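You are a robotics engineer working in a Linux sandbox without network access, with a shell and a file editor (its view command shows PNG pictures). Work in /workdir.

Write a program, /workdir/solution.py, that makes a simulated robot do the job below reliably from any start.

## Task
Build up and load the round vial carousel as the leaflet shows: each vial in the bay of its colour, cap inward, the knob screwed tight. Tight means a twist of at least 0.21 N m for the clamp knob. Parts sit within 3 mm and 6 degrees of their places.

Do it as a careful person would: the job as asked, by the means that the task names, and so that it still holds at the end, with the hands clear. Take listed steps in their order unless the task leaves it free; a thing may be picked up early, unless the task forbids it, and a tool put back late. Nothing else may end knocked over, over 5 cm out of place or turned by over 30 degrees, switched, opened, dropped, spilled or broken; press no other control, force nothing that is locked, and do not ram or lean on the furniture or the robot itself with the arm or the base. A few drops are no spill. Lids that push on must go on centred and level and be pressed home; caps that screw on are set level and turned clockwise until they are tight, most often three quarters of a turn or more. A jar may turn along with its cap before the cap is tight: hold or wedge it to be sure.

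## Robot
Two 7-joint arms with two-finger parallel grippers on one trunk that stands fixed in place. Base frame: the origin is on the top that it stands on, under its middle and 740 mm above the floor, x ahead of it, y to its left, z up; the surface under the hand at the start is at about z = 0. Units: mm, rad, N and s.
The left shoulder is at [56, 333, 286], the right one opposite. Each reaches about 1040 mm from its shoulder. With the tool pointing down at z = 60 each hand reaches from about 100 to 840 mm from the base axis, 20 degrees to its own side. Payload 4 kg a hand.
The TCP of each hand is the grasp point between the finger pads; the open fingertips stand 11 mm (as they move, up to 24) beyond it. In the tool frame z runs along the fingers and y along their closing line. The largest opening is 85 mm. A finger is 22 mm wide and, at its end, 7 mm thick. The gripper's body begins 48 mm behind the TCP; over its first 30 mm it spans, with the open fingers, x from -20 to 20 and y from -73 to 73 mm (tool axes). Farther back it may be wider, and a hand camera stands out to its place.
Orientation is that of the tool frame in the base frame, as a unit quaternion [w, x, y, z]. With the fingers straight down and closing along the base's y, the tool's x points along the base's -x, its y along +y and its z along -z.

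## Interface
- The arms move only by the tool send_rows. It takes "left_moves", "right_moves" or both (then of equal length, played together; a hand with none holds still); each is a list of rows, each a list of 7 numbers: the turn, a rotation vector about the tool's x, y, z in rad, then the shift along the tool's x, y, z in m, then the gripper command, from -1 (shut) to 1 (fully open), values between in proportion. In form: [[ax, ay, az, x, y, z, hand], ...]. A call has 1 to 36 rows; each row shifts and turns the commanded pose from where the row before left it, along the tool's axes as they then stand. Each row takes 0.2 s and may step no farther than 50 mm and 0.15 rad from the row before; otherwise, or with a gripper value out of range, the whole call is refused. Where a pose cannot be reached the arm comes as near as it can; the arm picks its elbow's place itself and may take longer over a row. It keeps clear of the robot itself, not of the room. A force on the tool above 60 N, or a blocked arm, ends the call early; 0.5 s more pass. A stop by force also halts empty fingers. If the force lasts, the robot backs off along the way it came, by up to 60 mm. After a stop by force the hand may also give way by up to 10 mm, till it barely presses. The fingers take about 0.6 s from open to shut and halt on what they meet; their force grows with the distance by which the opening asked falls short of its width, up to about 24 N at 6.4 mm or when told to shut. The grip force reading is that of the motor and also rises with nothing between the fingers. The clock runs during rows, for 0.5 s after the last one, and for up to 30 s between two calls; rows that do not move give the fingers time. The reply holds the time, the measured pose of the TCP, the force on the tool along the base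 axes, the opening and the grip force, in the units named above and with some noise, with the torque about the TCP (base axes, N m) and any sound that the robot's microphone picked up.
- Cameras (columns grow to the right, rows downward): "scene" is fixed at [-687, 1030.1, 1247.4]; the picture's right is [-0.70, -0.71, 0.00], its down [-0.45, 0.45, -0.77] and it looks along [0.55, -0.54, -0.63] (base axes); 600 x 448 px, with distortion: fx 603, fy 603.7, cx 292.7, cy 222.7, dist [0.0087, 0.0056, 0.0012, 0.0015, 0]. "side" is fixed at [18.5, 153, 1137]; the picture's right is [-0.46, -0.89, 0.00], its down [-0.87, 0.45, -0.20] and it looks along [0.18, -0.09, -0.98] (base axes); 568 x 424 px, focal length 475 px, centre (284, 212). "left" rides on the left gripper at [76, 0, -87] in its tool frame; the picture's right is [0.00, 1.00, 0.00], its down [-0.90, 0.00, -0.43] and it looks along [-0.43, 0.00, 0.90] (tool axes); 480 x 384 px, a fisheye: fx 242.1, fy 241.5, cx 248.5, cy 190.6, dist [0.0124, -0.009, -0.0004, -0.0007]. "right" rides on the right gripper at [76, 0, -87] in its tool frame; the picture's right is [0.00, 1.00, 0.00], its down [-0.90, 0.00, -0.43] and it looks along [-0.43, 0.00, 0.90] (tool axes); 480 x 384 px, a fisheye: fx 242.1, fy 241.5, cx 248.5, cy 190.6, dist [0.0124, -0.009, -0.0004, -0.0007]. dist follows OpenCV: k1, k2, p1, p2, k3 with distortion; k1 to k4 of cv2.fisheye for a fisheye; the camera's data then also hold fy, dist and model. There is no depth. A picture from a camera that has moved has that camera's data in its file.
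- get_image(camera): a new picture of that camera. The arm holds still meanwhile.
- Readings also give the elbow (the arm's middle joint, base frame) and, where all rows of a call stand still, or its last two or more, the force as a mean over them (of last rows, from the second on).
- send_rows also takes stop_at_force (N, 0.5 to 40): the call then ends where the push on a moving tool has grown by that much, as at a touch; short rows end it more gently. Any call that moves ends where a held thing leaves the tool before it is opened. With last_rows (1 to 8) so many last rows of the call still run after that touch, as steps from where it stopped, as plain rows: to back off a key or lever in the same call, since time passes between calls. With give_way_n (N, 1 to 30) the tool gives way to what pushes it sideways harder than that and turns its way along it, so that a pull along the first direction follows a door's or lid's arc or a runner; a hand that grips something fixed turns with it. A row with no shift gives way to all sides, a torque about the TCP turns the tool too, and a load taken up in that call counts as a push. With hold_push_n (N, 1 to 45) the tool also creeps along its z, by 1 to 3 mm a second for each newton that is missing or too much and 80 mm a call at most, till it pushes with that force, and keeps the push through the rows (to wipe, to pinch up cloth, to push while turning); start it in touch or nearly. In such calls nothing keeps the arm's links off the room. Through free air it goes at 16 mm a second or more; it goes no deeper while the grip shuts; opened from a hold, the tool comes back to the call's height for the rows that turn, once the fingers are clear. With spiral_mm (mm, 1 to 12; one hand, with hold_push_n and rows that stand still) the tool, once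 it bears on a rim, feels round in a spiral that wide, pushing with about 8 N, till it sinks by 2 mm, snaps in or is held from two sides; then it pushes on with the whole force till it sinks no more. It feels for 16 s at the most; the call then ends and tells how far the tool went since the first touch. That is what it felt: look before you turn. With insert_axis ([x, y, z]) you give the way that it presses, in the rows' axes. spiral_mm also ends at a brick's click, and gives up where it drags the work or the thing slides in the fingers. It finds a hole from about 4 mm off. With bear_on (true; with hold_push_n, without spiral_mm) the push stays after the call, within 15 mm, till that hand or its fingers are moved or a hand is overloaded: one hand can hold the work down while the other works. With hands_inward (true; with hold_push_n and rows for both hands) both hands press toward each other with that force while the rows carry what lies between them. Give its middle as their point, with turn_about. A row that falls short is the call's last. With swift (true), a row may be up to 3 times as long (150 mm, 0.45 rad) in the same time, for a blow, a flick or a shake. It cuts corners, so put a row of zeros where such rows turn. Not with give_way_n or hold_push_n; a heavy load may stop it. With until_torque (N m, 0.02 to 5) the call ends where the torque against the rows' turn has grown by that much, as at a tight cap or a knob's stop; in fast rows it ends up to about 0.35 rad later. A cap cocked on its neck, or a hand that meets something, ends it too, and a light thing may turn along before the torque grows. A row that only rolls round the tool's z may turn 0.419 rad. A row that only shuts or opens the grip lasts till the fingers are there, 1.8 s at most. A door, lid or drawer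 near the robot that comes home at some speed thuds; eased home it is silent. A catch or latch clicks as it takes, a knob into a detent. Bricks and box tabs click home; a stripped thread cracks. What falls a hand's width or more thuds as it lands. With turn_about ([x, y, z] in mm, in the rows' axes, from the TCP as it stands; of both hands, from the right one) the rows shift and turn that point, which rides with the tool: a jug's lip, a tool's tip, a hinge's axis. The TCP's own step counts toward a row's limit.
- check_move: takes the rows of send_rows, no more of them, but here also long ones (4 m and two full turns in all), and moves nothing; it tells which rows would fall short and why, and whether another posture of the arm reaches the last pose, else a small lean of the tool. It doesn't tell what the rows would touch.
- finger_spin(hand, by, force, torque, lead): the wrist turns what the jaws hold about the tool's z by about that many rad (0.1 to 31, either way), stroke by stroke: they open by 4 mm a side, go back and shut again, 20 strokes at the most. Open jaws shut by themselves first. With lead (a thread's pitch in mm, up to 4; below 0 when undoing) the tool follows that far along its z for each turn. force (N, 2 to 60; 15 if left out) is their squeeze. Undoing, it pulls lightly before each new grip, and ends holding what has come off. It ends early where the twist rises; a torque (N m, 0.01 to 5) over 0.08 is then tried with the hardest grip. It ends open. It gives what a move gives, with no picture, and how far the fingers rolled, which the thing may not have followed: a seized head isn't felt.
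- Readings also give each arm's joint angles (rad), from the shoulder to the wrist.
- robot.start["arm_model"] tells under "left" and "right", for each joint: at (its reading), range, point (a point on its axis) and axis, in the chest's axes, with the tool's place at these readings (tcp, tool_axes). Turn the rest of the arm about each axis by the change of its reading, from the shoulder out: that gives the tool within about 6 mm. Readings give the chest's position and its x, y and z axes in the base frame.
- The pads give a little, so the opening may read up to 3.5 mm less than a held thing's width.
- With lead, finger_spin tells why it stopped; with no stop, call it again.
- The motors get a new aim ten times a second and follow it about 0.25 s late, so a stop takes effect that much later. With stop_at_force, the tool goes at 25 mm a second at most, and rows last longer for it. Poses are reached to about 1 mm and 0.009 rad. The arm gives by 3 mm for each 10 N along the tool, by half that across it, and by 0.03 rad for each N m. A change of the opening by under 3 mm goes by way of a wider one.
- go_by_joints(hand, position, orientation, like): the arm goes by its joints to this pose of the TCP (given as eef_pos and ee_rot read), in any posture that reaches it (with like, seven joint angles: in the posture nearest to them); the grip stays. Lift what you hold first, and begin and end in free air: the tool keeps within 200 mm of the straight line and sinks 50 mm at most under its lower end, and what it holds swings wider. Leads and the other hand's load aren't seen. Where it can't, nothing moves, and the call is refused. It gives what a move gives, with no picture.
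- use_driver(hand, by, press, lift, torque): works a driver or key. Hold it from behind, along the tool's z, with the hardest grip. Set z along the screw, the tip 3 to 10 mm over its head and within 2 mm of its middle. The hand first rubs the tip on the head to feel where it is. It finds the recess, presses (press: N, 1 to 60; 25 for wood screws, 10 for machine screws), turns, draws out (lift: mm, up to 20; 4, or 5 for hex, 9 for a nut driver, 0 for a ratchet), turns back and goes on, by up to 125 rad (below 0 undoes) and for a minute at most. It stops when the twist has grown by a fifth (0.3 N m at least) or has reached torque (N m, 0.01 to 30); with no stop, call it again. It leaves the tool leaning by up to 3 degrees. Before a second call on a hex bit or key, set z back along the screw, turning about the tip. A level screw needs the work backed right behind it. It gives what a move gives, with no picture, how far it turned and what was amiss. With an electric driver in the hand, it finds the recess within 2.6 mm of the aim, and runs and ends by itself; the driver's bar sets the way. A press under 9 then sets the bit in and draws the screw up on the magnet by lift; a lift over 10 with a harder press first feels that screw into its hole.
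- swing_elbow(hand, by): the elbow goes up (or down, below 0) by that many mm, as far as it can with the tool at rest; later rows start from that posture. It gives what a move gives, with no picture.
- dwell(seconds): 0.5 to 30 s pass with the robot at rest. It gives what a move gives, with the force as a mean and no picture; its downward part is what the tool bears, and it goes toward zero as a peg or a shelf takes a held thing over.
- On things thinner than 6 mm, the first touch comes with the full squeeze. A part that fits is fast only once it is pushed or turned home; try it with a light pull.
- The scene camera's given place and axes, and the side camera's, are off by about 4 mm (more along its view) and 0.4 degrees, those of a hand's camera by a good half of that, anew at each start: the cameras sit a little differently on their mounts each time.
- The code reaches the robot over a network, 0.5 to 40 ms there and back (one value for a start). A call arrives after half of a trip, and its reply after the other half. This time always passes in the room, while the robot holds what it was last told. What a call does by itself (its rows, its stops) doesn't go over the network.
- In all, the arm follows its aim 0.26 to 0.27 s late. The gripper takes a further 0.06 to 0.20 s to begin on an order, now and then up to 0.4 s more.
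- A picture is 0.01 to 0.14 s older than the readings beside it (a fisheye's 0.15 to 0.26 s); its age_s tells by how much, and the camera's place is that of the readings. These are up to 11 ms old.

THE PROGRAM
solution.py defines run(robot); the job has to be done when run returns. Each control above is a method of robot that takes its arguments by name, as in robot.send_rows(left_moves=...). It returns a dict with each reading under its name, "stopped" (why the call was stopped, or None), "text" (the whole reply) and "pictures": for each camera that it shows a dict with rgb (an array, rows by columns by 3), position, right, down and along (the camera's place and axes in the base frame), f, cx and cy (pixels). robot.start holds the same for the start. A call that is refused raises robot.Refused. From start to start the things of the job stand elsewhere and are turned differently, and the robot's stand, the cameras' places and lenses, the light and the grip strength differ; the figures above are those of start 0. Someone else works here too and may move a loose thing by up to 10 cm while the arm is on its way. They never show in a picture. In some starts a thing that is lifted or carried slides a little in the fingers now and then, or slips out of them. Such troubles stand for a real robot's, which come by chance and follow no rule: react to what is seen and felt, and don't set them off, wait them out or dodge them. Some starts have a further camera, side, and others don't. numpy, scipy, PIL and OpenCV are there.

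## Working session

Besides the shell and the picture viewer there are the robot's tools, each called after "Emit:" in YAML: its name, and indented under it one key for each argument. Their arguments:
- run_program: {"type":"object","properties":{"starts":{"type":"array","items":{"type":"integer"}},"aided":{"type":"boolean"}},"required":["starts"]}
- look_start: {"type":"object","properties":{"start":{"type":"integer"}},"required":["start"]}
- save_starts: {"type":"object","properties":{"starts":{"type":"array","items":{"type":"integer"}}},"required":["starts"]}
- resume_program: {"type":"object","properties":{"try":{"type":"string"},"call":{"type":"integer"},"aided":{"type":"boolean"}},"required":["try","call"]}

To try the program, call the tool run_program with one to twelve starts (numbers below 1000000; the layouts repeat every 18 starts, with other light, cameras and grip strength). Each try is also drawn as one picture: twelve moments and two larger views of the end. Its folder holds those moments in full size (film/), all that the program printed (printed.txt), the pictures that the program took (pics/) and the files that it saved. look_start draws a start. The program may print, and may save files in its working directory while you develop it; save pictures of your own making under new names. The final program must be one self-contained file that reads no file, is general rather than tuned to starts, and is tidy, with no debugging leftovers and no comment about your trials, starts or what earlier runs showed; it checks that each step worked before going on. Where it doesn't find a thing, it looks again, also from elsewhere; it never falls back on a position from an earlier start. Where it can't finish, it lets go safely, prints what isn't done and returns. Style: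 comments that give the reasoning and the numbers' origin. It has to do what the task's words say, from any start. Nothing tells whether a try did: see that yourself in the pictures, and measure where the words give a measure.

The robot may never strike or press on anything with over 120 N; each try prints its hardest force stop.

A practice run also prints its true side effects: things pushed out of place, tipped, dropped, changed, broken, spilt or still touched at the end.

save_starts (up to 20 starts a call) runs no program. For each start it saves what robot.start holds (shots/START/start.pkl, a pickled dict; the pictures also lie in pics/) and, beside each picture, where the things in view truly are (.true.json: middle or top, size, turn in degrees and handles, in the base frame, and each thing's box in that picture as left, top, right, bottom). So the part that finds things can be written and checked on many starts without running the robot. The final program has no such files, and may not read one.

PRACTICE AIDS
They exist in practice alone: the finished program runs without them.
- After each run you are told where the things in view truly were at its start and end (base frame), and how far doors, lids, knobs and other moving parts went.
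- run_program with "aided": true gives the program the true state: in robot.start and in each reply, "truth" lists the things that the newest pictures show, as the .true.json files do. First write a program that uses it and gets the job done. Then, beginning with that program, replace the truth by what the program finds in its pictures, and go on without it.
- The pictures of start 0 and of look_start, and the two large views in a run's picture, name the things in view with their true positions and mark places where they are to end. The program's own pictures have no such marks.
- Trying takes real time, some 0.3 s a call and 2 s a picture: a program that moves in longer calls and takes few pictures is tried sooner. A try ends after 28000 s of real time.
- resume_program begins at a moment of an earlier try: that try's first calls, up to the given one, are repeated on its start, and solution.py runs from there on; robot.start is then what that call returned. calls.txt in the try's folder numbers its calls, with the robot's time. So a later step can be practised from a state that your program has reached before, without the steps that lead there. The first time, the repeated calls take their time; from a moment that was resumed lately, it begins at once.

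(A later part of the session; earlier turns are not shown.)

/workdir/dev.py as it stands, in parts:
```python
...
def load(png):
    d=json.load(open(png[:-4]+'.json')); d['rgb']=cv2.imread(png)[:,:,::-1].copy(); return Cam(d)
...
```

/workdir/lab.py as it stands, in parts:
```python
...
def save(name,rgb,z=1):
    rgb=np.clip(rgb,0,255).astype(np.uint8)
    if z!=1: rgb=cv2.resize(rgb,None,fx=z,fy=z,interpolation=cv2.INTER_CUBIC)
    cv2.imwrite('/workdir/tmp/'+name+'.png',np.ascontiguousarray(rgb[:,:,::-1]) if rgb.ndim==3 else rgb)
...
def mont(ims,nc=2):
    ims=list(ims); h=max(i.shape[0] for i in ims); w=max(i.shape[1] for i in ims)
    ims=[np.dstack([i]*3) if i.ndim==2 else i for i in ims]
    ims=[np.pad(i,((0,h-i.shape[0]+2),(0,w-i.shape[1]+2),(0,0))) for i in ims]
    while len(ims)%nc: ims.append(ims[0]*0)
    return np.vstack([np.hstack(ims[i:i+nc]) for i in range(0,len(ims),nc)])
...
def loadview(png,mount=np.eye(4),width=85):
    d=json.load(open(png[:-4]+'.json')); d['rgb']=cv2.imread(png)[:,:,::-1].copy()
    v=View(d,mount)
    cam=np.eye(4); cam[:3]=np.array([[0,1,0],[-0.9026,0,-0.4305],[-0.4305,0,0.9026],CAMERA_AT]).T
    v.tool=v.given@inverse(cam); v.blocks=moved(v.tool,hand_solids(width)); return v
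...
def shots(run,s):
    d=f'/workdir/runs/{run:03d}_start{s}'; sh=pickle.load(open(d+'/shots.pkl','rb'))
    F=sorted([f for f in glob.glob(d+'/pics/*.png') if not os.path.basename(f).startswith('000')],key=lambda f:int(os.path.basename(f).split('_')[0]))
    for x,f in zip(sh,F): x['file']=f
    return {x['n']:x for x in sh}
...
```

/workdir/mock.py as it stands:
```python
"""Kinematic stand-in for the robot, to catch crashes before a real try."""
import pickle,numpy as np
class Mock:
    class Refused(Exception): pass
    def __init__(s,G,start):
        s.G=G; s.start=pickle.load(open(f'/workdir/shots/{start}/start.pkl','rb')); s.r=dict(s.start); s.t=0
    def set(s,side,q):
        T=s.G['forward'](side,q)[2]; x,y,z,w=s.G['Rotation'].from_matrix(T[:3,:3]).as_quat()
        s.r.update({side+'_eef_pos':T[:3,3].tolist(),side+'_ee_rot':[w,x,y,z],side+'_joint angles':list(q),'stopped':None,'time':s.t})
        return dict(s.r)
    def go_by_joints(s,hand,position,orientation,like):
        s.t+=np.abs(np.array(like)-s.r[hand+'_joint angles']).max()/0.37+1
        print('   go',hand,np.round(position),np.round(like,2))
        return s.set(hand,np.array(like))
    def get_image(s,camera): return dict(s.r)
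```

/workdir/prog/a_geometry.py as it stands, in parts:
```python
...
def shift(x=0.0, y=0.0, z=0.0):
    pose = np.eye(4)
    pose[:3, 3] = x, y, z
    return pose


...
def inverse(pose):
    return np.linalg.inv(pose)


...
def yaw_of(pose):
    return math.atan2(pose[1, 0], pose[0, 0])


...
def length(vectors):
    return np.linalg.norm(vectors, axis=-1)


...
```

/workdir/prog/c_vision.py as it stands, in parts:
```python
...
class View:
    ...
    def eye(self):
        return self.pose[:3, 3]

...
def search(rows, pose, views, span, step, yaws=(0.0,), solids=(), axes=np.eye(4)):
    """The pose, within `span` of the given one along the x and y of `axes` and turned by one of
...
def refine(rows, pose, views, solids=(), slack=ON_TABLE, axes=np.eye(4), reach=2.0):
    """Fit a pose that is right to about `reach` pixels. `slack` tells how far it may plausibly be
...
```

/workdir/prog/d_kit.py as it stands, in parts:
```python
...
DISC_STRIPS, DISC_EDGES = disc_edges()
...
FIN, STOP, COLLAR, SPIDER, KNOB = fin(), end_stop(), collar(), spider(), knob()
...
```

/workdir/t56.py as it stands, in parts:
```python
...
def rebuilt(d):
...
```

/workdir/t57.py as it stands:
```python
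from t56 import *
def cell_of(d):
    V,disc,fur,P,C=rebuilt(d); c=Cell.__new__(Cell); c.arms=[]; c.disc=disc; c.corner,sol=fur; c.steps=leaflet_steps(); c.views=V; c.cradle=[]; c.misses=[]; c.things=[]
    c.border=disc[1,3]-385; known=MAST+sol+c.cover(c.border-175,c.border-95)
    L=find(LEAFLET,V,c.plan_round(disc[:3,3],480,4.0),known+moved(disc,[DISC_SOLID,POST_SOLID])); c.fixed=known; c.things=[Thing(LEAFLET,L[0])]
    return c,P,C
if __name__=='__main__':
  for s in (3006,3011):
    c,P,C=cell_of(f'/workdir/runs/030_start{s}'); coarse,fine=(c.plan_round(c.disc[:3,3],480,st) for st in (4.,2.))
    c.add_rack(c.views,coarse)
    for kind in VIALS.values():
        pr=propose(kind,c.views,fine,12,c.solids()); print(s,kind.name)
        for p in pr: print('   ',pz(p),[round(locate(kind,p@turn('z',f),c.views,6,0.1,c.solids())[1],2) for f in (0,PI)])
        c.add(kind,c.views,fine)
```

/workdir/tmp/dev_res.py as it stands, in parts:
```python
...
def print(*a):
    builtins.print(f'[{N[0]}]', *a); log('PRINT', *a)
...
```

Emit:
run_program:
  starts: [4001,4002,4003,4004,4005,4006,4007,4008,4009,4010,4011,4014]

```text
start 4001: the program ran to its end; ended at 2068 s after 923 calls; force stops 0; side effects: none; picture: runs/031_start4001/film.png
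truly, at the start (base frame, mm): bay fin middle [205.0, 345.0, 22.0], turned -92.0 degrees; bay fin middle [239.0, 344.0, 22.0], turned -92.0 degrees; bay fin middle [273.0, 343.0, 22.0], turned -92.0 degrees; bay fin middle [307.0, 341.0, 22.0], turned -92.0 degrees; bay fin middle [341.0, 340.0, 22.0], turned -92.0 degrees; bay fin middle [375.0, 339.0, 22.0], turned -92.0 degrees; bay fin middle [409.0, 338.0, 22.0], turned -92.0 degrees; bay fin middle [443.0, 337.0, 22.0], turned -92.0 degrees; end stop middle [162.0, 134.0, 17.0], turned -6.0 degrees; end stop middle [564.0, 325.0, 17.0], turned 42.0 degrees; end stop middle [451.0, 232.0, 17.0], turned -91.0 degrees; end stop middle [534.0, 277.0, 17.0], turned -89.0 degrees; orange cap vial middle [341.0, -221.0, 27.0], turned -172.0 degrees; purple cap vial middle [240.0, -235.0, 27.0], turned 8.0 degrees; teal cap vial middle [391.0, -215.0, 27.0], turned -172.0 degrees; pink cap vial middle [289.0, -228.0, 27.0], turned 8.0 degrees
truly, at the end (base frame, mm): bay fin middle [251.0, 96.0, 38.0], turned -179.0 degrees; bay fin middle [253.0, 28.0, 38.0], turned -179.0 degrees; bay fin middle [384.0, 163.0, 38.0], turned 91.0 degrees; bay fin middle [316.0, 162.0, 38.0], turned 91.0 degrees; bay fin middle [318.0, -36.0, 38.0], turned -89.0 degrees; bay fin middle [450.0, 98.0, 38.0], turned 1.0 degrees; bay fin middle [386.0, -36.0, 38.0], turned -89.0 degrees; bay fin middle [451.0, 30.0, 38.0], turned 1.0 degrees; end stop middle [352.0, -67.0, 38.0], turned 91.0 degrees; end stop middle [350.0, 193.0, 38.0], turned -89.0 degrees; end stop middle [481.0, 64.0, 38.0], turned 1.0 degrees; end stop middle [221.0, 62.0, 38.0], turned 0.0 degrees; orange cap vial middle [352.0, -28.0, 39.0], turned 0.0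 degrees; purple cap vial middle [442.0, 65.0, 39.0], turned -89.0 degrees; teal cap vial middle [349.0, 154.0, 39.0], turned -180.0 degrees; pink cap vial middle [261.0, 62.0, 39.0], turned 91.0 degrees
Trouble: the left arm did not arrive: stopped (left hand): the held thing left the tool; the commanded pose is now the measured one
The carousel is loaded and its knob is tight.

start 4002: the program ran to its end; ended at 1809 s after 863 calls; force stops 0; side effects: none; picture: runs/031_start4002/film.png
truly, at the start (base frame, mm): bay fin middle [235.0, 355.0, 22.0], turned -91.0 degrees; bay fin middle [269.0, 354.0, 22.0], turned -91.0 degrees; bay fin middle [303.0, 353.0, 22.0], turned -91.0 degrees; bay fin middle [337.0, 353.0, 22.0], turned -91.0 degrees; bay fin middle [371.0, 352.0, 22.0], turned -91.0 degrees; bay fin middle [405.0, 351.0, 22.0], turned -91.0 degrees; bay fin middle [439.0, 351.0, 22.0], turned -91.0 degrees; bay fin middle [473.0, 350.0, 22.0], turned -91.0 degrees; end stop middle [266.0, 251.0, 17.0], turned 32.0 degrees; end stop middle [345.0, 252.0, 17.0], turned 142.0 degrees; end stop middle [146.0, 87.0, 17.0], turned -108.0 degrees; end stop middle [463.0, 249.0, 17.0], turned -51.0 degrees; orange cap vial middle [335.0, -267.0, 27.0], turned -176.0 degrees; purple cap vial middle [233.0, -274.0, 27.0], turned 4.0 degrees; teal cap vial middle [385.0, -264.0, 27.0], turned -176.0 degrees; pink cap vial middle [283.0, -271.0, 27.0], turned 4.0 degrees
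truly, at the end (base frame, mm): bay fin middle [251.0, 89.0, 38.0], turned -176.0 degrees; bay fin middle [255.0, 24.0, 38.0], turned -176.0 degrees; bay fin middle [379.0, 165.0, 38.0], turned 94.0 degrees; bay fin middle [311.0, 160.0, 38.0], turned 94.0 degrees; bay fin middle [325.0, -37.0, 38.0], turned -86.0 degrees; bay fin middle [391.0, -33.0, 38.0], turned -86.0 degrees; bay fin middle [452.0, 36.0, 38.0], turned 4.0 degrees; bay fin middle [448.0, 104.0, 38.0], turned 4.0 degrees; end stop middle [343.0, 193.0, 38.0], turned 94.0 degrees; end stop middle [360.0, -66.0, 38.0], turned -86.0 degrees; end stop middle [221.0, 55.0, 38.0], turned 4.0 degrees; end stop middle [481.0, 72.0, 38.0], turned -176.0 degrees; orange cap vial middle [356.0, -28.0, 39.0], turned 4.0 degrees; purple cap vial middle [442.0, 69.0, 39.0], turned -86.0 degrees; teal cap vial middle [346.0, 154.0, 39.0], turned -176.0 degrees; pink cap vial middle [260.0, 57.0, 39.0], turned 94.0 degrees
The carousel is loaded and its knob is tight.

start 4003: the program ran to its end; ended at 1965 s after 942 calls; force stops 0; side effects: none; picture: runs/031_start4003/film.png
truly, at the start (base frame, mm): bay fin middle [233.0, 456.0, 22.0], turned -90.0 degrees; bay fin middle [267.0, 456.0, 22.0], turned -90.0 degrees; bay fin middle [301.0, 456.0, 22.0], turned -90.0 degrees; bay fin middle [335.0, 456.0, 22.0], turned -90.0 degrees; bay fin middle [369.0, 456.0, 22.0], turned -90.0 degrees; bay fin middle [403.0, 456.0, 22.0], turned -90.0 degrees; bay fin middle [437.0, 456.0, 22.0], turned -90.0 degrees; bay fin middle [471.0, 456.0, 22.0], turned -90.0 degrees; end stop middle [161.0, 363.0, 17.0], turned 168.0 degrees; end stop middle [151.0, 251.0, 17.0], turned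 146.0 degrees; end stop middle [104.0, 426.0, 17.0], turned 126.0 degrees; end stop middle [555.0, 451.0, 17.0], turned 31.0 degrees; orange cap vial middle [290.0, -63.0, 27.0], turned -172.0 degrees; purple cap vial middle [189.0, -78.0, 27.0], turned 8.0 degrees; teal cap vial middle [340.0, -56.0, 27.0], turned -172.0 degrees; pink cap vial middle [238.0, -71.0, 27.0], turned 8.0 degrees
truly, at the end (base frame, mm): bay fin middle [254.0, 200.0, 38.0], turned 178.0 degrees; bay fin middle [252.0, 132.0, 38.0], turned 178.0 degrees; bay fin middle [321.0, 263.0, 38.0], turned 88.0 degrees; bay fin middle [389.0, 261.0, 38.0], turned 88.0 degrees; bay fin middle [315.0, 65.0, 38.0], turned -92.0 degrees; bay fin middle [382.0, 63.0, 38.0], turned -92.0 degrees; bay fin middle [450.0, 126.0, 38.0], turned -2.0 degrees; bay fin middle [452.0, 194.0, 38.0], turned -2.0 degrees; end stop middle [482.0, 158.0, 38.0], turned -2.0 degrees; end stop middle [347.0, 33.0, 38.0], turned 88.0 degrees; end stop middle [222.0, 167.0, 38.0], turned -2.0 degrees; end stop middle [356.0, 293.0, 38.0], turned -92.0 degrees; orange cap vial middle [348.0, 72.0, 39.0], turned -2.0 degrees; purple cap vial middle [443.0, 161.0, 39.0], turned -92.0 degrees; teal cap vial middle [355.0, 254.0, 39.0], turned 178.0 degrees; pink cap vial middle [261.0, 165.0, 39.0], turned 88.0 degrees
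The end stop at the purple bay is not clearly in its seat.
Trouble: the collar is no longer in its place
The carousel is loaded and its knob is tight.

start 4004: the program ran to its end; ended at 1779 s after 827 calls; force stops 0; side effects: none; picture: runs/031_start4004/film.png
truly, at the start (base frame, mm): bay fin middle [233.0, 356.0, 22.0], turned -90.0 degrees; bay fin middle [267.0, 356.0, 22.0], turned -90.0 degrees; bay fin middle [301.0, 356.0, 22.0], turned -90.0 degrees; bay fin middle [335.0, 356.0, 22.0], turned -90.0 degrees; bay fin middle [369.0, 356.0, 22.0], turned -90.0 degrees; bay fin middle [403.0, 356.0, 22.0], turned -90.0 degrees; bay fin middle [437.0, 356.0, 22.0], turned -90.0 degrees; bay fin middle [471.0, 356.0, 22.0], turned -90.0 degrees; end stop middle [125.0, 23.0, 17.0], turned 14.0 degrees; end stop middle [272.0, 246.0, 17.0], turned 62.0 degrees; end stop middle [139.0, 216.0, 17.0], turned 78.0 degrees; end stop middle [462.0, 274.0, 17.0], turned -82.0 degrees; orange cap vial middle [333.0, -205.0, 27.0], turned -180.0 degrees; purple cap vial middle [231.0, -206.0, 27.0], turned 1.0 degrees; teal cap vial middle [383.0, -205.0, 27.0], turned -180.0 degrees; pink cap vial middle [281.0, -206.0, 27.0], turned 1.0 degrees
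truly, at the end (base frame, mm): bay fin middle [251.0, 96.0, 38.0], turned -179.0 degrees; bay fin middle [254.0, 28.0, 38.0], turned -179.0 degrees; bay fin middle [383.0, 164.0, 38.0], turned 91.0 degrees; bay fin middle [315.0, 162.0, 38.0], turned 91.0 degrees; bay fin middle [320.0, -36.0, 38.0], turned -89.0 degrees; bay fin middle [388.0, -34.0, 38.0], turned -89.0 degrees; bay fin middle [451.0, 33.0, 38.0], turned 1.0 degrees; bay fin middle [450.0, 100.0, 38.0], turned 1.0 degrees; end stop middle [355.0, -66.0, 38.0], turned -89.0 degrees; end stop middle [221.0, 61.0, 38.0], turned -179.0 degrees; end stop middle [349.0, 194.0, 38.0], turned 91.0 degrees; end stop middle [482.0, 67.0, 38.0], turned -179.0 degrees; orange cap vial middle [353.0, -27.0, 39.0], turned 1.0 degrees; purple cap vial middle [442.0, 67.0, 39.0], turned -89.0 degrees; teal cap vial middle [350.0, 155.0, 39.0], turned -179.0 degrees; pink cap vial middle [261.0, 61.0, 39.0], turned 91.0 degrees
The carousel is loaded and its knob is tight.

start 4005: the program ran to its end; ended at 1705 s after 797 calls; force stops 0; side effects: none; picture: runs/031_start4005/film.png
truly, at the start (base frame, mm): bay fin middle [233.0, 356.0, 22.0], turned -90.0 degrees; bay fin middle [267.0, 356.0, 22.0], turned -90.0 degrees; bay fin middle [301.0, 356.0, 22.0], turned -90.0 degrees; bay fin middle [335.0, 356.0, 22.0], turned -90.0 degrees; bay fin middle [369.0, 356.0, 22.0], turned -90.0 degrees; bay fin middle [403.0, 356.0, 22.0], turned -90.0 degrees; bay fin middle [437.0, 356.0, 22.0], turned -90.0 degrees; bay fin middle [471.0, 356.0, 22.0], turned -90.0 degrees; end stop middle [208.0, 255.0, 17.0], turned 24.0 degrees; end stop middle [115.0, 109.0, 17.0], turned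 -50.0 degrees; end stop middle [268.0, 241.0, 17.0], turned -69.0 degrees; end stop middle [377.0, 259.0, 17.0], turned -157.0 degrees; orange cap vial middle [273.0, -220.0, 27.0], turned -179.0 degrees; purple cap vial middle [171.0, -221.0, 27.0], turned 1.0 degrees; teal cap vial middle [323.0, -219.0, 27.0], turned -179.0 degrees; pink cap vial middle [221.0, -221.0, 27.0], turned 1.0 degrees
truly, at the end (base frame, mm): bay fin middle [251.0, 96.0, 38.0], turned -179.0 degrees; bay fin middle [252.0, 28.0, 38.0], turned -179.0 degrees; bay fin middle [381.0, 162.0, 38.0], turned 91.0 degrees; bay fin middle [315.0, 162.0, 38.0], turned 91.0 degrees; bay fin middle [318.0, -37.0, 38.0], turned -89.0 degrees; bay fin middle [385.0, -35.0, 38.0], turned -89.0 degrees; bay fin middle [450.0, 31.0, 38.0], turned 1.0 degrees; bay fin middle [449.0, 99.0, 38.0], turned 1.0 degrees; end stop middle [481.0, 65.0, 38.0], turned 1.0 degrees; end stop middle [352.0, -67.0, 38.0], turned 91.0 degrees; end stop middle [220.0, 61.0, 38.0], turned -179.0 degrees; end stop middle [349.0, 193.0, 38.0], turned -89.0 degrees; orange cap vial middle [351.0, -28.0, 39.0], turned 1.0 degrees; purple cap vial middle [442.0, 65.0, 39.0], turned -89.0 degrees; teal cap vial middle [350.0, 154.0, 39.0], turned -179.0 degrees; pink cap vial middle [260.0, 61.0, 39.0], turned 91.0 degrees
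The carousel is loaded and its knob is tight.

start 4006: the program ran to its end; ended at 2042 s after 932 calls; force stops 0; side effects: none; picture: runs/031_start4006/film.png
truly, at the start (base frame, mm): bay fin middle [233.0, 456.0, 22.0], turned -90.0 degrees; bay fin middle [267.0, 456.0, 22.0], turned -90.0 degrees; bay fin middle [301.0, 456.0, 22.0], turned -90.0 degrees; bay fin middle [335.0, 456.0, 22.0], turned -90.0 degrees; bay fin middle [369.0, 456.0, 22.0], turned -90.0 degrees; bay fin middle [403.0, 456.0, 22.0], turned -90.0 degrees; bay fin middle [437.0, 456.0, 22.0], turned -90.0 degrees; bay fin middle [471.0, 456.0, 22.0], turned -90.0 degrees; end stop middle [171.0, 218.0, 17.0], turned 144.0 degrees; end stop middle [158.0, 434.0, 17.0], turned 60.0 degrees; end stop middle [421.0, 362.0, 17.0], turned -167.0 degrees; end stop middle [566.0, 461.0, 17.0], turned 123.0 degrees; orange cap vial middle [275.0, -171.0, 27.0], turned -165.0 degrees; purple cap vial middle [176.0, -197.0, 27.0], turned 15.0 degrees; teal cap vial middle [323.0, -158.0, 27.0], turned -165.0 degrees; pink cap vial middle [224.0, -184.0, 27.0], turned 15.0 degrees
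truly, at the end (base frame, mm): bay fin middle [254.0, 199.0, 38.0], turned 179.0 degrees; bay fin middle [252.0, 131.0, 38.0], turned 179.0 degrees; bay fin middle [320.0, 263.0, 38.0], turned 89.0 degrees; bay fin middle [387.0, 260.0, 38.0], turned 89.0 degrees; bay fin middle [318.0, 65.0, 38.0], turned -91.0 degrees; bay fin middle [381.0, 62.0, 38.0], turned -91.0 degrees; bay fin middle [450.0, 128.0, 38.0], turned -1.0 degrees; bay fin middle [452.0, 193.0, 38.0], turned -1.0 degrees; end stop middle [222.0, 166.0, 38.0], turned -1.0 degrees; end stop middle [482.0, 159.0, 38.0], turned -1.0 degrees; end stop middle [348.0, 32.0, 38.0], turned 89.0 degrees; end stop middle [355.0, 293.0, 38.0], turned 89.0 degrees; orange cap vial middle [350.0, 72.0, 39.0], turned -1.0 degrees; purple cap vial middle [443.0, 161.0, 39.0], turned -91.0 degrees; teal cap vial middle [355.0, 254.0, 39.0], turned 179.0 degrees; pink cap vial middle [261.0, 164.0, 39.0], turned 89.0 degrees
Trouble: the fin could not be lifted
Trouble: the right arm did not arrive: stopped (right hand): the held thing left the tool; the commanded pose is now the measured one
Trouble: the spider is no longer in its place
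The carousel is loaded and its knob is tight.

start 4007: the program ran to its end; ended at 1720 s after 822 calls; force stops 0; side effects: none; picture: runs/031_start4007/film.png
truly, at the start (base frame, mm): bay fin middle [231.0, 552.0, 22.0], turned -90.0 degrees; bay fin middle [265.0, 552.0, 22.0], turned -90.0 degrees; bay fin middle [299.0, 552.0, 22.0], turned -90.0 degrees; bay fin middle [333.0, 552.0, 22.0], turned -90.0 degrees; bay fin middle [367.0, 552.0, 22.0], turned -90.0 degrees; bay fin middle [401.0, 552.0, 22.0], turned -90.0 degrees; bay fin middle [435.0, 552.0, 22.0], turned -90.0 degrees; bay fin middle [469.0, 553.0, 22.0], turned -90.0 degrees; end stop middle [429.0, 465.0, 17.0], turned -41.0 degrees; end stop middle [152.0, 376.0, 17.0], turned 2.0 degrees; end stop middle [81.0, 459.0, 17.0], turned -149.0 degrees; end stop middle [582.0, 542.0, 17.0], turned -159.0 degrees; orange cap vial middle [340.0, -13.0, 27.0], turned -168.0 degrees; purple cap vial middle [240.0, -34.0, 27.0], turned 12.0 degrees; teal cap vial middle [389.0, -3.0, 27.0], turned -168.0 degrees; pink cap vial middle [289.0, -24.0, 27.0], turned 12.0 degrees
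truly, at the end (base frame, mm): bay fin middle [252.0, 296.0, 38.0], turned -179.0 degrees; bay fin middle [317.0, 363.0, 38.0], turned 91.0 degrees; bay fin middle [451.0, 233.0, 38.0], turned 1.0 degrees; bay fin middle [450.0, 300.0, 38.0], turned 1.0 degrees; bay fin middle [320.0, 165.0, 38.0], turned -89.0 degrees; bay fin middle [387.0, 166.0, 38.0], turned -89.0 degrees; bay fin middle [383.0, 364.0, 38.0], turned 91.0 degrees; bay fin middle [253.0, 229.0, 38.0], turned -179.0 degrees; end stop middle [482.0, 266.0, 38.0], turned 1.0 degrees; end stop middle [221.0, 262.0, 38.0], turned -179.0 degrees; end stop middle [354.0, 134.0, 38.0], turned 91.0 degrees; end stop middle [349.0, 395.0, 38.0], turned 91.0 degrees; orange cap vial middle [353.0, 173.0, 39.0], turned 1.0 degrees; purple cap vial middle [443.0, 265.0, 39.0], turned 91.0 degrees; teal cap vial middle [351.0, 355.0, 39.0], turned -179.0 degrees; pink cap vial middle [261.0, 262.0, 39.0], turned 91.0 degrees
The carousel is loaded and its knob is tight.

start 4008: the program ran to its end; ended at 1820 s after 860 calls; force stops 0; side effects: none; picture: runs/031_start4008/film.png
truly, at the start (base frame, mm): bay fin middle [220.0, 737.0, 22.0], turned -92.0 degrees; bay fin middle [254.0, 735.0, 22.0], turned -92.0 degrees; bay fin middle [288.0, 734.0, 22.0], turned -92.0 degrees; bay fin middle [322.0, 733.0, 22.0], turned -92.0 degrees; bay fin middle [356.0, 731.0, 22.0], turned -92.0 degrees; bay fin middle [390.0, 730.0, 22.0], turned -92.0 degrees; bay fin middle [424.0, 729.0, 22.0], turned -92.0 degrees; bay fin middle [458.0, 727.0, 22.0], turned -92.0 degrees; end stop middle [84.0, 757.0, 17.0], turned 42.0 degrees; end stop middle [184.0, 451.0, 17.0], turned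 -177.0 degrees; end stop middle [163.0, 615.0, 17.0], turned 180.0 degrees; end stop middle [226.0, 654.0, 17.0], turned 95.0 degrees; orange cap vial middle [245.0, 124.0, 27.0], turned 165.0 degrees; purple cap vial middle [146.0, 150.0, 27.0], turned -15.0 degrees; teal cap vial middle [293.0, 111.0, 27.0], turned 165.0 degrees; pink cap vial middle [195.0, 137.0, 27.0], turned -15.0 degrees
truly, at the end (base frame, mm): bay fin middle [383.0, 365.0, 38.0], turned -91.0 degrees; bay fin middle [252.0, 433.0, 38.0], turned 179.0 degrees; bay fin middle [450.0, 429.0, 38.0], turned -1.0 degrees; bay fin middle [316.0, 366.0, 38.0], turned -91.0 degrees; bay fin middle [451.0, 495.0, 38.0], turned -1.0 degrees; bay fin middle [253.0, 497.0, 38.0], turned 179.0 degrees; bay fin middle [385.0, 563.0, 38.0], turned 89.0 degrees; bay fin middle [320.0, 564.0, 38.0], turned 89.0 degrees; end stop middle [354.0, 594.0, 38.0], turned 89.0 degrees; end stop middle [222.0, 466.0, 38.0], turned 179.0 degrees; end stop middle [350.0, 334.0, 38.0], turned 89.0 degrees; end stop middle [482.0, 462.0, 38.0], turned 180.0 degrees; orange cap vial middle [351.0, 373.0, 39.0], turned -1.0 degrees; purple cap vial middle [443.0, 464.0, 39.0], turned 89.0 degrees; teal cap vial middle [353.0, 555.0, 39.0], turned 179.0 degrees; pink cap vial middle [261.0, 465.0, 39.0], turned 89.0 degrees
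The carousel is loaded and its knob is tight.

start 4009: the program ran to its end; ended at 1828 s after 825 calls; force stops 0; side effects: none; picture: runs/031_start4009/film.png
truly, at the start (base frame, mm): bay fin middle [196.0, 355.0, 22.0], turned -89.0 degrees; bay fin middle [230.0, 356.0, 22.0], turned -89.0 degrees; bay fin middle [264.0, 357.0, 22.0], turned -89.0 degrees; bay fin middle [298.0, 357.0, 22.0], turned -89.0 degrees; bay fin middle [332.0, 358.0, 22.0], turned -89.0 degrees; bay fin middle [366.0, 358.0, 22.0], turned -89.0 degrees; bay fin middle [400.0, 359.0, 22.0], turned -89.0 degrees; bay fin middle [434.0, 359.0, 22.0], turned -89.0 degrees; end stop middle [165.0, 259.0, 17.0], turned -25.0 degrees; end stop middle [438.0, 246.0, 17.0], turned 127.0 degrees; end stop middle [379.0, 251.0, 17.0], turned 31.0 degrees; end stop middle [495.0, 319.0, 17.0], turned -90.0 degrees; orange cap vial middle [274.0, -274.0, 27.0], turned 161.0 degrees; purple cap vial middle [177.0, -241.0, 27.0], turned -19.0 degrees; teal cap vial middle [321.0, -291.0, 27.0], turned 161.0 degrees; pink cap vial middle [224.0, -257.0, 27.0], turned -19.0 degrees
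truly, at the end (base frame, mm): bay fin middle [254.0, 98.0, 38.0], turned 179.0 degrees; bay fin middle [253.0, 29.0, 38.0], turned 179.0 degrees; bay fin middle [387.0, 160.0, 38.0], turned 89.0 degrees; bay fin middle [320.0, 161.0, 38.0], turned 89.0 degrees; bay fin middle [318.0, -36.0, 38.0], turned -91.0 degrees; bay fin middle [385.0, -37.0, 38.0], turned -91.0 degrees; bay fin middle [450.0, 27.0, 38.0], turned -1.0 degrees; bay fin middle [451.0, 95.0, 38.0], turned -1.0 degrees; end stop middle [350.0, -67.0, 38.0], turned -91.0 degrees; end stop middle [354.0, 192.0, 38.0], turned 90.0 degrees; end stop middle [482.0, 60.0, 38.0], turned -1.0 degrees; end stop middle [222.0, 64.0, 38.0], turned -1.0 degrees; orange cap vial middle [350.0, -29.0, 39.0], turned -1.0 degrees; purple cap vial middle [443.0, 62.0, 39.0], turned -91.0 degrees; teal cap vial middle [352.0, 153.0, 39.0], turned 179.0 degrees; pink cap vial middle [261.0, 63.0, 39.0], turned 89.0 degrees
The carousel is loaded and its knob is tight.

start 4010: the program ran to its end; ended at 1785 s after 811 calls; force stops 0; side effects: none; picture: runs/031_start4010/film.png
truly, at the start (base frame, mm): bay fin middle [233.0, 356.0, 22.0], turned -90.0 degrees; bay fin middle [267.0, 356.0, 22.0], turned -90.0 degrees; bay fin middle [301.0, 356.0, 22.0], turned -90.0 degrees; bay fin middle [335.0, 356.0, 22.0], turned -90.0 degrees; bay fin middle [369.0, 356.0, 22.0], turned -90.0 degrees; bay fin middle [403.0, 356.0, 22.0], turned -90.0 degrees; bay fin middle [437.0, 356.0, 22.0], turned -90.0 degrees; bay fin middle [471.0, 356.0, 22.0], turned -90.0 degrees; end stop middle [211.0, 249.0, 17.0], turned 100.0 degrees; end stop middle [91.0, 98.0, 17.0], turned 123.0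 degrees; end stop middle [353.0, 275.0, 17.0], turned -102.0 degrees; end stop middle [577.0, 380.0, 17.0], turned -151.0 degrees; orange cap vial middle [266.0, -281.0, 27.0], turned 171.0 degrees; purple cap vial middle [165.0, -266.0, 27.0], turned -8.0 degrees; teal cap vial middle [316.0, -289.0, 27.0], turned 171.0 degrees; pink cap vial middle [215.0, -273.0, 27.0], turned -8.0 degrees
truly, at the end (base frame, mm): bay fin middle [252.0, 93.0, 38.0], turned -179.0 degrees; bay fin middle [253.0, 26.0, 38.0], turned -179.0 degrees; bay fin middle [384.0, 162.0, 38.0], turned 91.0 degrees; bay fin middle [316.0, 160.0, 38.0], turned 91.0 degrees; bay fin middle [320.0, -37.0, 38.0], turned -89.0 degrees; bay fin middle [388.0, -36.0, 38.0], turned -89.0 degrees; bay fin middle [451.0, 30.0, 38.0], turned 1.0 degrees; bay fin middle [450.0, 98.0, 38.0], turned 1.0 degrees; end stop middle [349.0, 192.0, 38.0], turned 91.0 degrees; end stop middle [222.0, 60.0, 38.0], turned -179.0 degrees; end stop middle [354.0, -68.0, 38.0], turned 91.0 degrees; end stop middle [482.0, 65.0, 38.0], turned 1.0 degrees; orange cap vial middle [354.0, -29.0, 39.0], turned 1.0 degrees; purple cap vial middle [443.0, 64.0, 39.0], turned -89.0 degrees; teal cap vial middle [351.0, 153.0, 39.0], turned -179.0 degrees; pink cap vial middle [262.0, 60.0, 39.0], turned 91.0 degrees
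The carousel is loaded and its knob is tight.

start 4011: the program ran to its end; ended at 1816 s after 873 calls; force stops 0; side effects: none; picture: runs/031_start4011/film.png
truly, at the start (base frame, mm): bay fin middle [233.0, 456.0, 22.0], turned -90.0 degrees; bay fin middle [267.0, 456.0, 22.0], turned -90.0 degrees; bay fin middle [301.0, 456.0, 22.0], turned -90.0 degrees; bay fin middle [335.0, 456.0, 22.0], turned -90.0 degrees; bay fin middle [369.0, 456.0, 22.0], turned -90.0 degrees; bay fin middle [403.0, 456.0, 22.0], turned -90.0 degrees; bay fin middle [437.0, 456.0, 22.0], turned -90.0 degrees; bay fin middle [471.0, 456.0, 22.0], turned -90.0 degrees; end stop middle [157.0, 404.0, 17.0], turned 104.0 degrees; end stop middle [134.0, 197.0, 17.0], turned -132.0 degrees; end stop middle [309.0, 352.0, 17.0], turned -117.0 degrees; end stop middle [423.0, 377.0, 17.0], turned 68.0 degrees; orange cap vial middle [255.0, -154.0, 27.0], turned -158.0 degrees; purple cap vial middle [160.0, -192.0, 27.0], turned 22.0 degrees; teal cap vial middle [302.0, -136.0, 27.0], turned -158.0 degrees; pink cap vial middle [207.0, -173.0, 27.0], turned 22.0 degrees
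truly, at the end (base frame, mm): bay fin middle [251.0, 193.0, 38.0], turned -178.0 degrees; bay fin middle [253.0, 126.0, 38.0], turned -178.0 degrees; bay fin middle [314.0, 261.0, 38.0], turned 92.0 degrees; bay fin middle [380.0, 263.0, 38.0], turned 92.0 degrees; bay fin middle [320.0, 63.0, 38.0], turned -88.0 degrees; bay fin middle [388.0, 65.0, 38.0], turned -88.0 degrees; bay fin middle [450.0, 134.0, 38.0], turned 2.0 degrees; bay fin middle [448.0, 198.0, 38.0], turned 2.0 degrees; end stop middle [221.0, 159.0, 38.0], turned 1.0 degrees; end stop middle [354.0, 33.0, 38.0], turned 92.0 degrees; end stop middle [347.0, 293.0, 38.0], turned -88.0 degrees; end stop middle [481.0, 167.0, 38.0], turned 2.0 degrees; orange cap vial middle [353.0, 72.0, 39.0], turned 2.0 degrees; purple cap vial middle [442.0, 165.0, 39.0], turned -88.0 degrees; teal cap vial middle [348.0, 254.0, 39.0], turned -178.0 degrees; pink cap vial middle [260.0, 160.0, 39.0], turned 92.0 degrees
Trouble: the fin could not be lifted
The carousel is loaded and its knob is tight.

start 4014: the program ran to its end; ended at 1869 s after 866 calls; force stops 0; side effects: none; picture: runs/031_start4014/film.png
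truly, at the start (base frame, mm): bay fin middle [232.0, 361.0, 22.0], turned -91.0 degrees; bay fin middle [266.0, 360.0, 22.0], turned -91.0 degrees; bay fin middle [300.0, 360.0, 22.0], turned -91.0 degrees; bay fin middle [334.0, 360.0, 22.0], turned -91.0 degrees; bay fin middle [368.0, 359.0, 22.0], turned -91.0 degrees; bay fin middle [402.0, 359.0, 22.0], turned -91.0 degrees; bay fin middle [436.0, 358.0, 22.0], turned -91.0 degrees; bay fin middle [470.0, 358.0, 22.0], turned -91.0 degrees; end stop middle [159.0, 86.0, 17.0], turned 151.0 degrees; end stop middle [330.0, 270.0, 17.0], turned 22.0 degrees; end stop middle [583.0, 383.0, 17.0], turned 68.0 degrees; end stop middle [144.0, 258.0, 17.0], turned 120.0 degrees; orange cap vial middle [272.0, -244.0, 27.0], turned 156.0 degrees; purple cap vial middle [179.0, -202.0, 27.0], turned -24.0 degrees; teal cap vial middle [318.0, -264.0, 27.0], turned 156.0 degrees; pink cap vial middle [225.0, -222.0, 27.0], turned -24.0 degrees
truly, at the end (base frame, mm): bay fin middle [253.0, 96.0, 38.0], turned 180.0 degrees; bay fin middle [252.0, 28.0, 38.0], turned 180.0 degrees; bay fin middle [386.0, 161.0, 38.0], turned 90.0 degrees; bay fin middle [319.0, 161.0, 38.0], turned 90.0 degrees; bay fin middle [317.0, -37.0, 38.0], turned -90.0 degrees; bay fin middle [385.0, -37.0, 38.0], turned -90.0 degrees; bay fin middle [450.0, 28.0, 38.0], turned 0.0 degrees; bay fin middle [451.0, 96.0, 38.0], turned 0.0 degrees; end stop middle [221.0, 63.0, 38.0], turned 180.0 degrees; end stop middle [482.0, 61.0, 38.0], turned 0.0 degrees; end stop middle [353.0, 192.0, 38.0], turned -90.0 degrees; end stop middle [351.0, -68.0, 38.0], turned -90.0 degrees; orange cap vial middle [351.0, -29.0, 39.0], turned 0.0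 degrees; purple cap vial middle [443.0, 62.0, 39.0], turned -90.0 degrees; teal cap vial middle [353.0, 153.0, 39.0], turned 180.0 degrees; pink cap vial middle [261.0, 62.0, 39.0], turned 90.0 degrees
Trouble: the right arm did not arrive: stopped (right hand): the held thing left the tool; the commanded pose is now the measured one
The carousel is loaded and its knob is tight.
```

```bash
cd /workdir; cmp solution.py tmp/final_v2.py && cmp solution.py runs/031_start4007/solution.py && echo same; export OMP_NUM_THREADS=1 OPENBLAS_NUM_THREADS=1; ls runs/031_start4007/film; ls runs/031_start4007/pics | tail -8; tail -25 runs/031_start4007/calls.txt | cut -c1-260; cat > t63.py <<'E'
from lab import *
ims=[]
for d in sorted(glob.glob('/workdir/runs/031_*')):
    P=sorted([p for p in glob.glob(d+'/pics/*.png')],key=lambda p:int(os.path.basename(p).split('_')[0]))
    im=cv2.imread(P[-2])[:,:,::-1].copy()[20:330,90:410]
    im=cv2.resize(im,None,fx=1.5,fy=1.5,interpolation=cv2.INTER_CUBIC); cv2.putText(im,d[-4:],(5,25),0,0.8,(255,255,0),2); ims.append(im)
save('a',mont(ims[:6],3)); save('b',mont(ims[6:],3))
E
python t63.py
```

```text
same
00_0s.png
01_57s.png
02_121s.png
03_171s.png
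04_258s.png
05_364s.png
06_576s.png
07_798s.png
08_1057s.png
09_1236s.png
10_1447s.png
11_1720s.png
869_left.json
869_left.png
872_left.json
872_left.png
875_left.json
875_left.png
878_left.json
878_left.png
798 1488.9 s go_by_joints
799 1492.3 s send_rows
800 1494.0 s send_rows
801 1557.5 s finger_spin
802 1618.4 s finger_spin
803 1685.1 s finger_spin
804 1686.8 s send_rows
805 1688.2 s send_rows
806 1689.7 s send_rows
807 1690.8 s send_rows
808 1693.7 s go_by_joints
809 1696.4 s go_by_joints
810 1700.5 s go_by_joints
811 1701.6 s dwell
812 1701.6 s get_image
813 1704.7 s go_by_joints
814 1705.8 s dwell
815 1705.8 s get_image
816 1710.0 s go_by_joints
817 1711.1 s dwell
818 1711.1 s get_image
819 1715.1 s go_by_joints
820 1716.2 s dwell
821 1716.2 s get_image
822 1720.0 s go_by_joints
```

View /workdir/tmp/a.png

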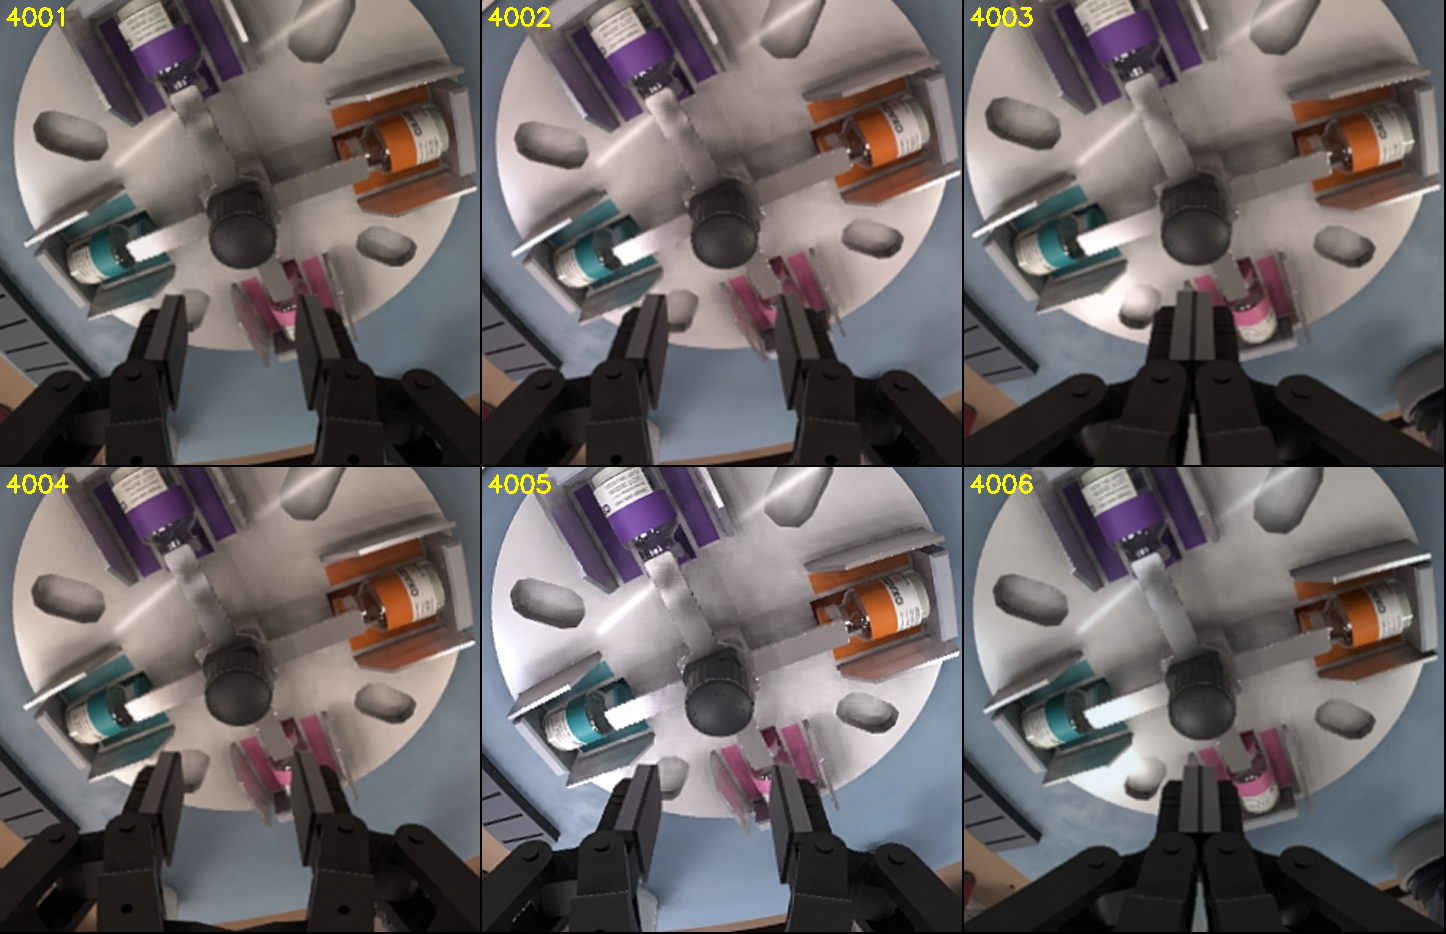

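View /workdir/tmp/b.png

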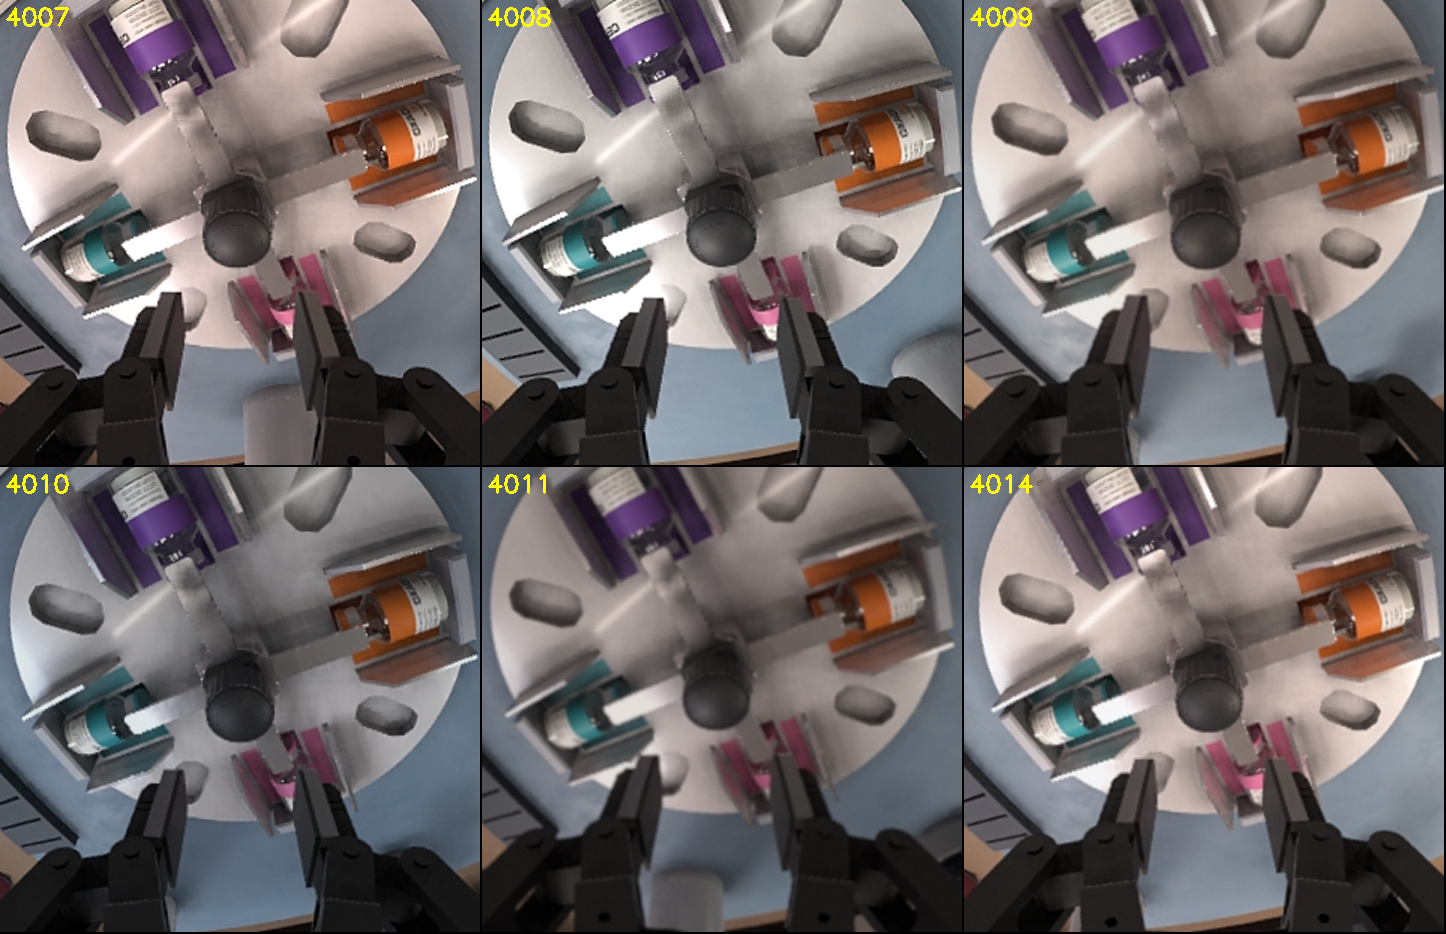

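```bash
cd /workdir; export OMP_NUM_THREADS=1 OPENBLAS_NUM_THREADS=1; cat > t64.py <<'E'
from t57 import *
def one(d):
    V,disc,fur,P,C=rebuilt(d); T={v.side:v.table for v in V}; W=[]
    for p in P[-4:]:
        side=os.path.basename(p)[:-4].split('_')[1]; v=loadview(p,C[side],40); v.table=T[side]; W.append(v)
    W=[v for v in W if v.eye[2]>200]
    pose,_=search(DISC_EDGES,disc,W,6,1,np.linspace(-.08,.08,17)); pose,share,n=refine(DISC_EDGES,pose,W,slack=(3,3,0.7,0,0,0.1))
    out=os.path.basename(d)+' disc moved %.1f mm %.1f deg'%(length((pose-disc)[:2,3]),np.degrees(yaw_of(inverse(disc)@pose)))
    for kind,z in ((SPIDER,50.6),(KNOB,64.6)):
        fits=[refine(kind.edges,pose@shift(z=z+dz),W,slack=(2,2,3,0,0,0.1*(kind is SPIDER))) for dz in (-3,0,3,6)]
        p,s,_=max(fits,key=lambda f:f[1]); r=inverse(pose)@p
        out+=' | %s off %s turn %.1f share %.2f'%(kind.name,np.round(r[:3,3]-(0,0,z),1),np.degrees(yaw_of(r)),s)
    L=[l.split() for l in open(d+'/calls.txt') if l.strip()]; t=[float(l[1]) for l in L if l[0].isdigit()]; n=[l[3] for l in L if l[0].isdigit()]
    return out+' | spins '+str([round(t[k]-t[k-1]) for k in range(len(n)) if n[k]=='finger_spin'])
if __name__=='__main__':
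    with Pool(2) as p:
        for r in p.imap(one,sorted(glob.glob('/workdir/runs/031_*'))): print(r,flush=True)
E
time python t64.py
cat > t65.py <<'E'
from lab import *
ims=[]
for s in (4001,4006,4014):
    d=f'/workdir/runs/031_start{s}'; P=sorted([p for p in glob.glob(d+'/pics/*.png') if not os.path.basename(p).startswith('000')],key=lambda p:int(os.path.basename(p).split('_')[0]))
    Z=[json.load(open(p[:-4]+'.json'))['position'][2] for p in P]
    print(s,''.join('H' if z>195 else '.' for z in Z))
E
python t65.py
```

```text
031_start4001 disc moved 1.1 mm 0.5 deg | spider off [-0.2  0.4  0.4] turn -0.1 share 0.65 | knob off [ 0.  -0.  -1.5] turn -0.0 share 0.61 | spins [62, 61, 68]
031_start4002 disc moved 0.9 mm 3.7 deg | spider off [ 0.1 -0.3  0.3] turn 0.1 share 0.64 | knob off [-0.   0.1 -1.6] turn 0.0 share 0.60 | spins [61, 60, 67]
031_start4003 disc moved 0.4 mm -1.9 deg | spider off [-0.3  0.2  0.5] turn -0.0 share 0.62 | knob off [ 0.1  0.1 -1.5] turn 0.0 share 0.59 | spins [66, 60, 52]
031_start4004 disc moved 1.1 mm 1.4 deg | spider off [-0.1  0.2  0.3] turn 0.0 share 0.65 | knob off [-0.1  0.1 -1.6] turn -0.0 share 0.61 | spins [62, 60, 67]
031_start4005 disc moved 1.2 mm 0.9 deg | spider off [-0.3  0.4  0.5] turn 0.0 share 0.66 | knob off [ 0.1 -0.1 -1.3] turn 0.0 share 0.63 | spins [62, 60, 67]
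031_start4006 disc moved 0.5 mm -1.5 deg | spider off [-0.1  0.3  0.6] turn 0.1 share 0.61 | knob off [-0.  -0.  -1.3] turn 0.0 share 0.57 | spins [67, 60, 52]
031_start4007 disc moved 1.3 mm 1.0 deg | spider off [ 0.1 -0.3  0.5] turn 0.1 share 0.66 | knob off [ 0.  -0.  -1.2] turn -0.0 share 0.60 | spins [64, 61, 67]
031_start4008 disc moved 1.0 mm -0.8 deg | spider off [0.1 0.3 0.6] turn 0.2 share 0.65 | knob off [ 0.1 -0.1 -1.1] turn -0.0 share 0.62 | spins [67, 61, 40]
031_start4009 disc moved 2.0 mm -0.8 deg | spider off [ 0.5 -0.2  0.6] turn -0.0 share 0.63 | knob off [-0.1 -0.1 -1.5] turn 0.0 share 0.63 | spins [67, 60, 52]
031_start4010 disc moved 0.8 mm 1.1 deg | spider off [-0.3  0.4  0.5] turn -0.2 share 0.63 | knob off [-0.   0.2 -1.4] turn 0.0 share 0.56 | spins [61, 60, 66]
031_start4011 disc moved 1.4 mm 1.6 deg | spider off [ 0.3 -0.4 -0.3] turn -0.0 share 0.58 | knob off [ 0.   0.2 -2.4] turn 0.0 share 0.51 | spins [61, 60, 67]
031_start4014 disc moved 0.6 mm -0.3 deg | spider off [-0.2  0.3  0.7] turn -0.2 share 0.65 | knob off [ 0.1  0.  -1.1] turn -0.0 share 0.67 | spins [67, 61, 53]
4001 HHHHHHHHHHHHHHH.HHHHHHHHHHHHHHHHHHHHHHHH..HHHH..H..H..HHHHH.....H..H..HHHH.........H.HHHHHH..H..H..H..HHHH..HHHHH..HHHHH....HHHHH
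4006 HHHHHHHHHHHHHHH..H..H..H..HHHHH..........HHHHH.HH...HHHH........HHHHHH.........HHHHH..H..H.....HHHH..HHHHH..HHHH......HHHHH..HHHHH
4014 HHHHHHHHHHHHHHH..H..H..H..HHHHH..H.H...H.HHHHH.....H..HHHH............HHHHH..H..H..H..HHHH..HHHHH..HHHHH..HHHHH
real	0m15.364s
user	0m26.457s
sys	0m1.625s
```

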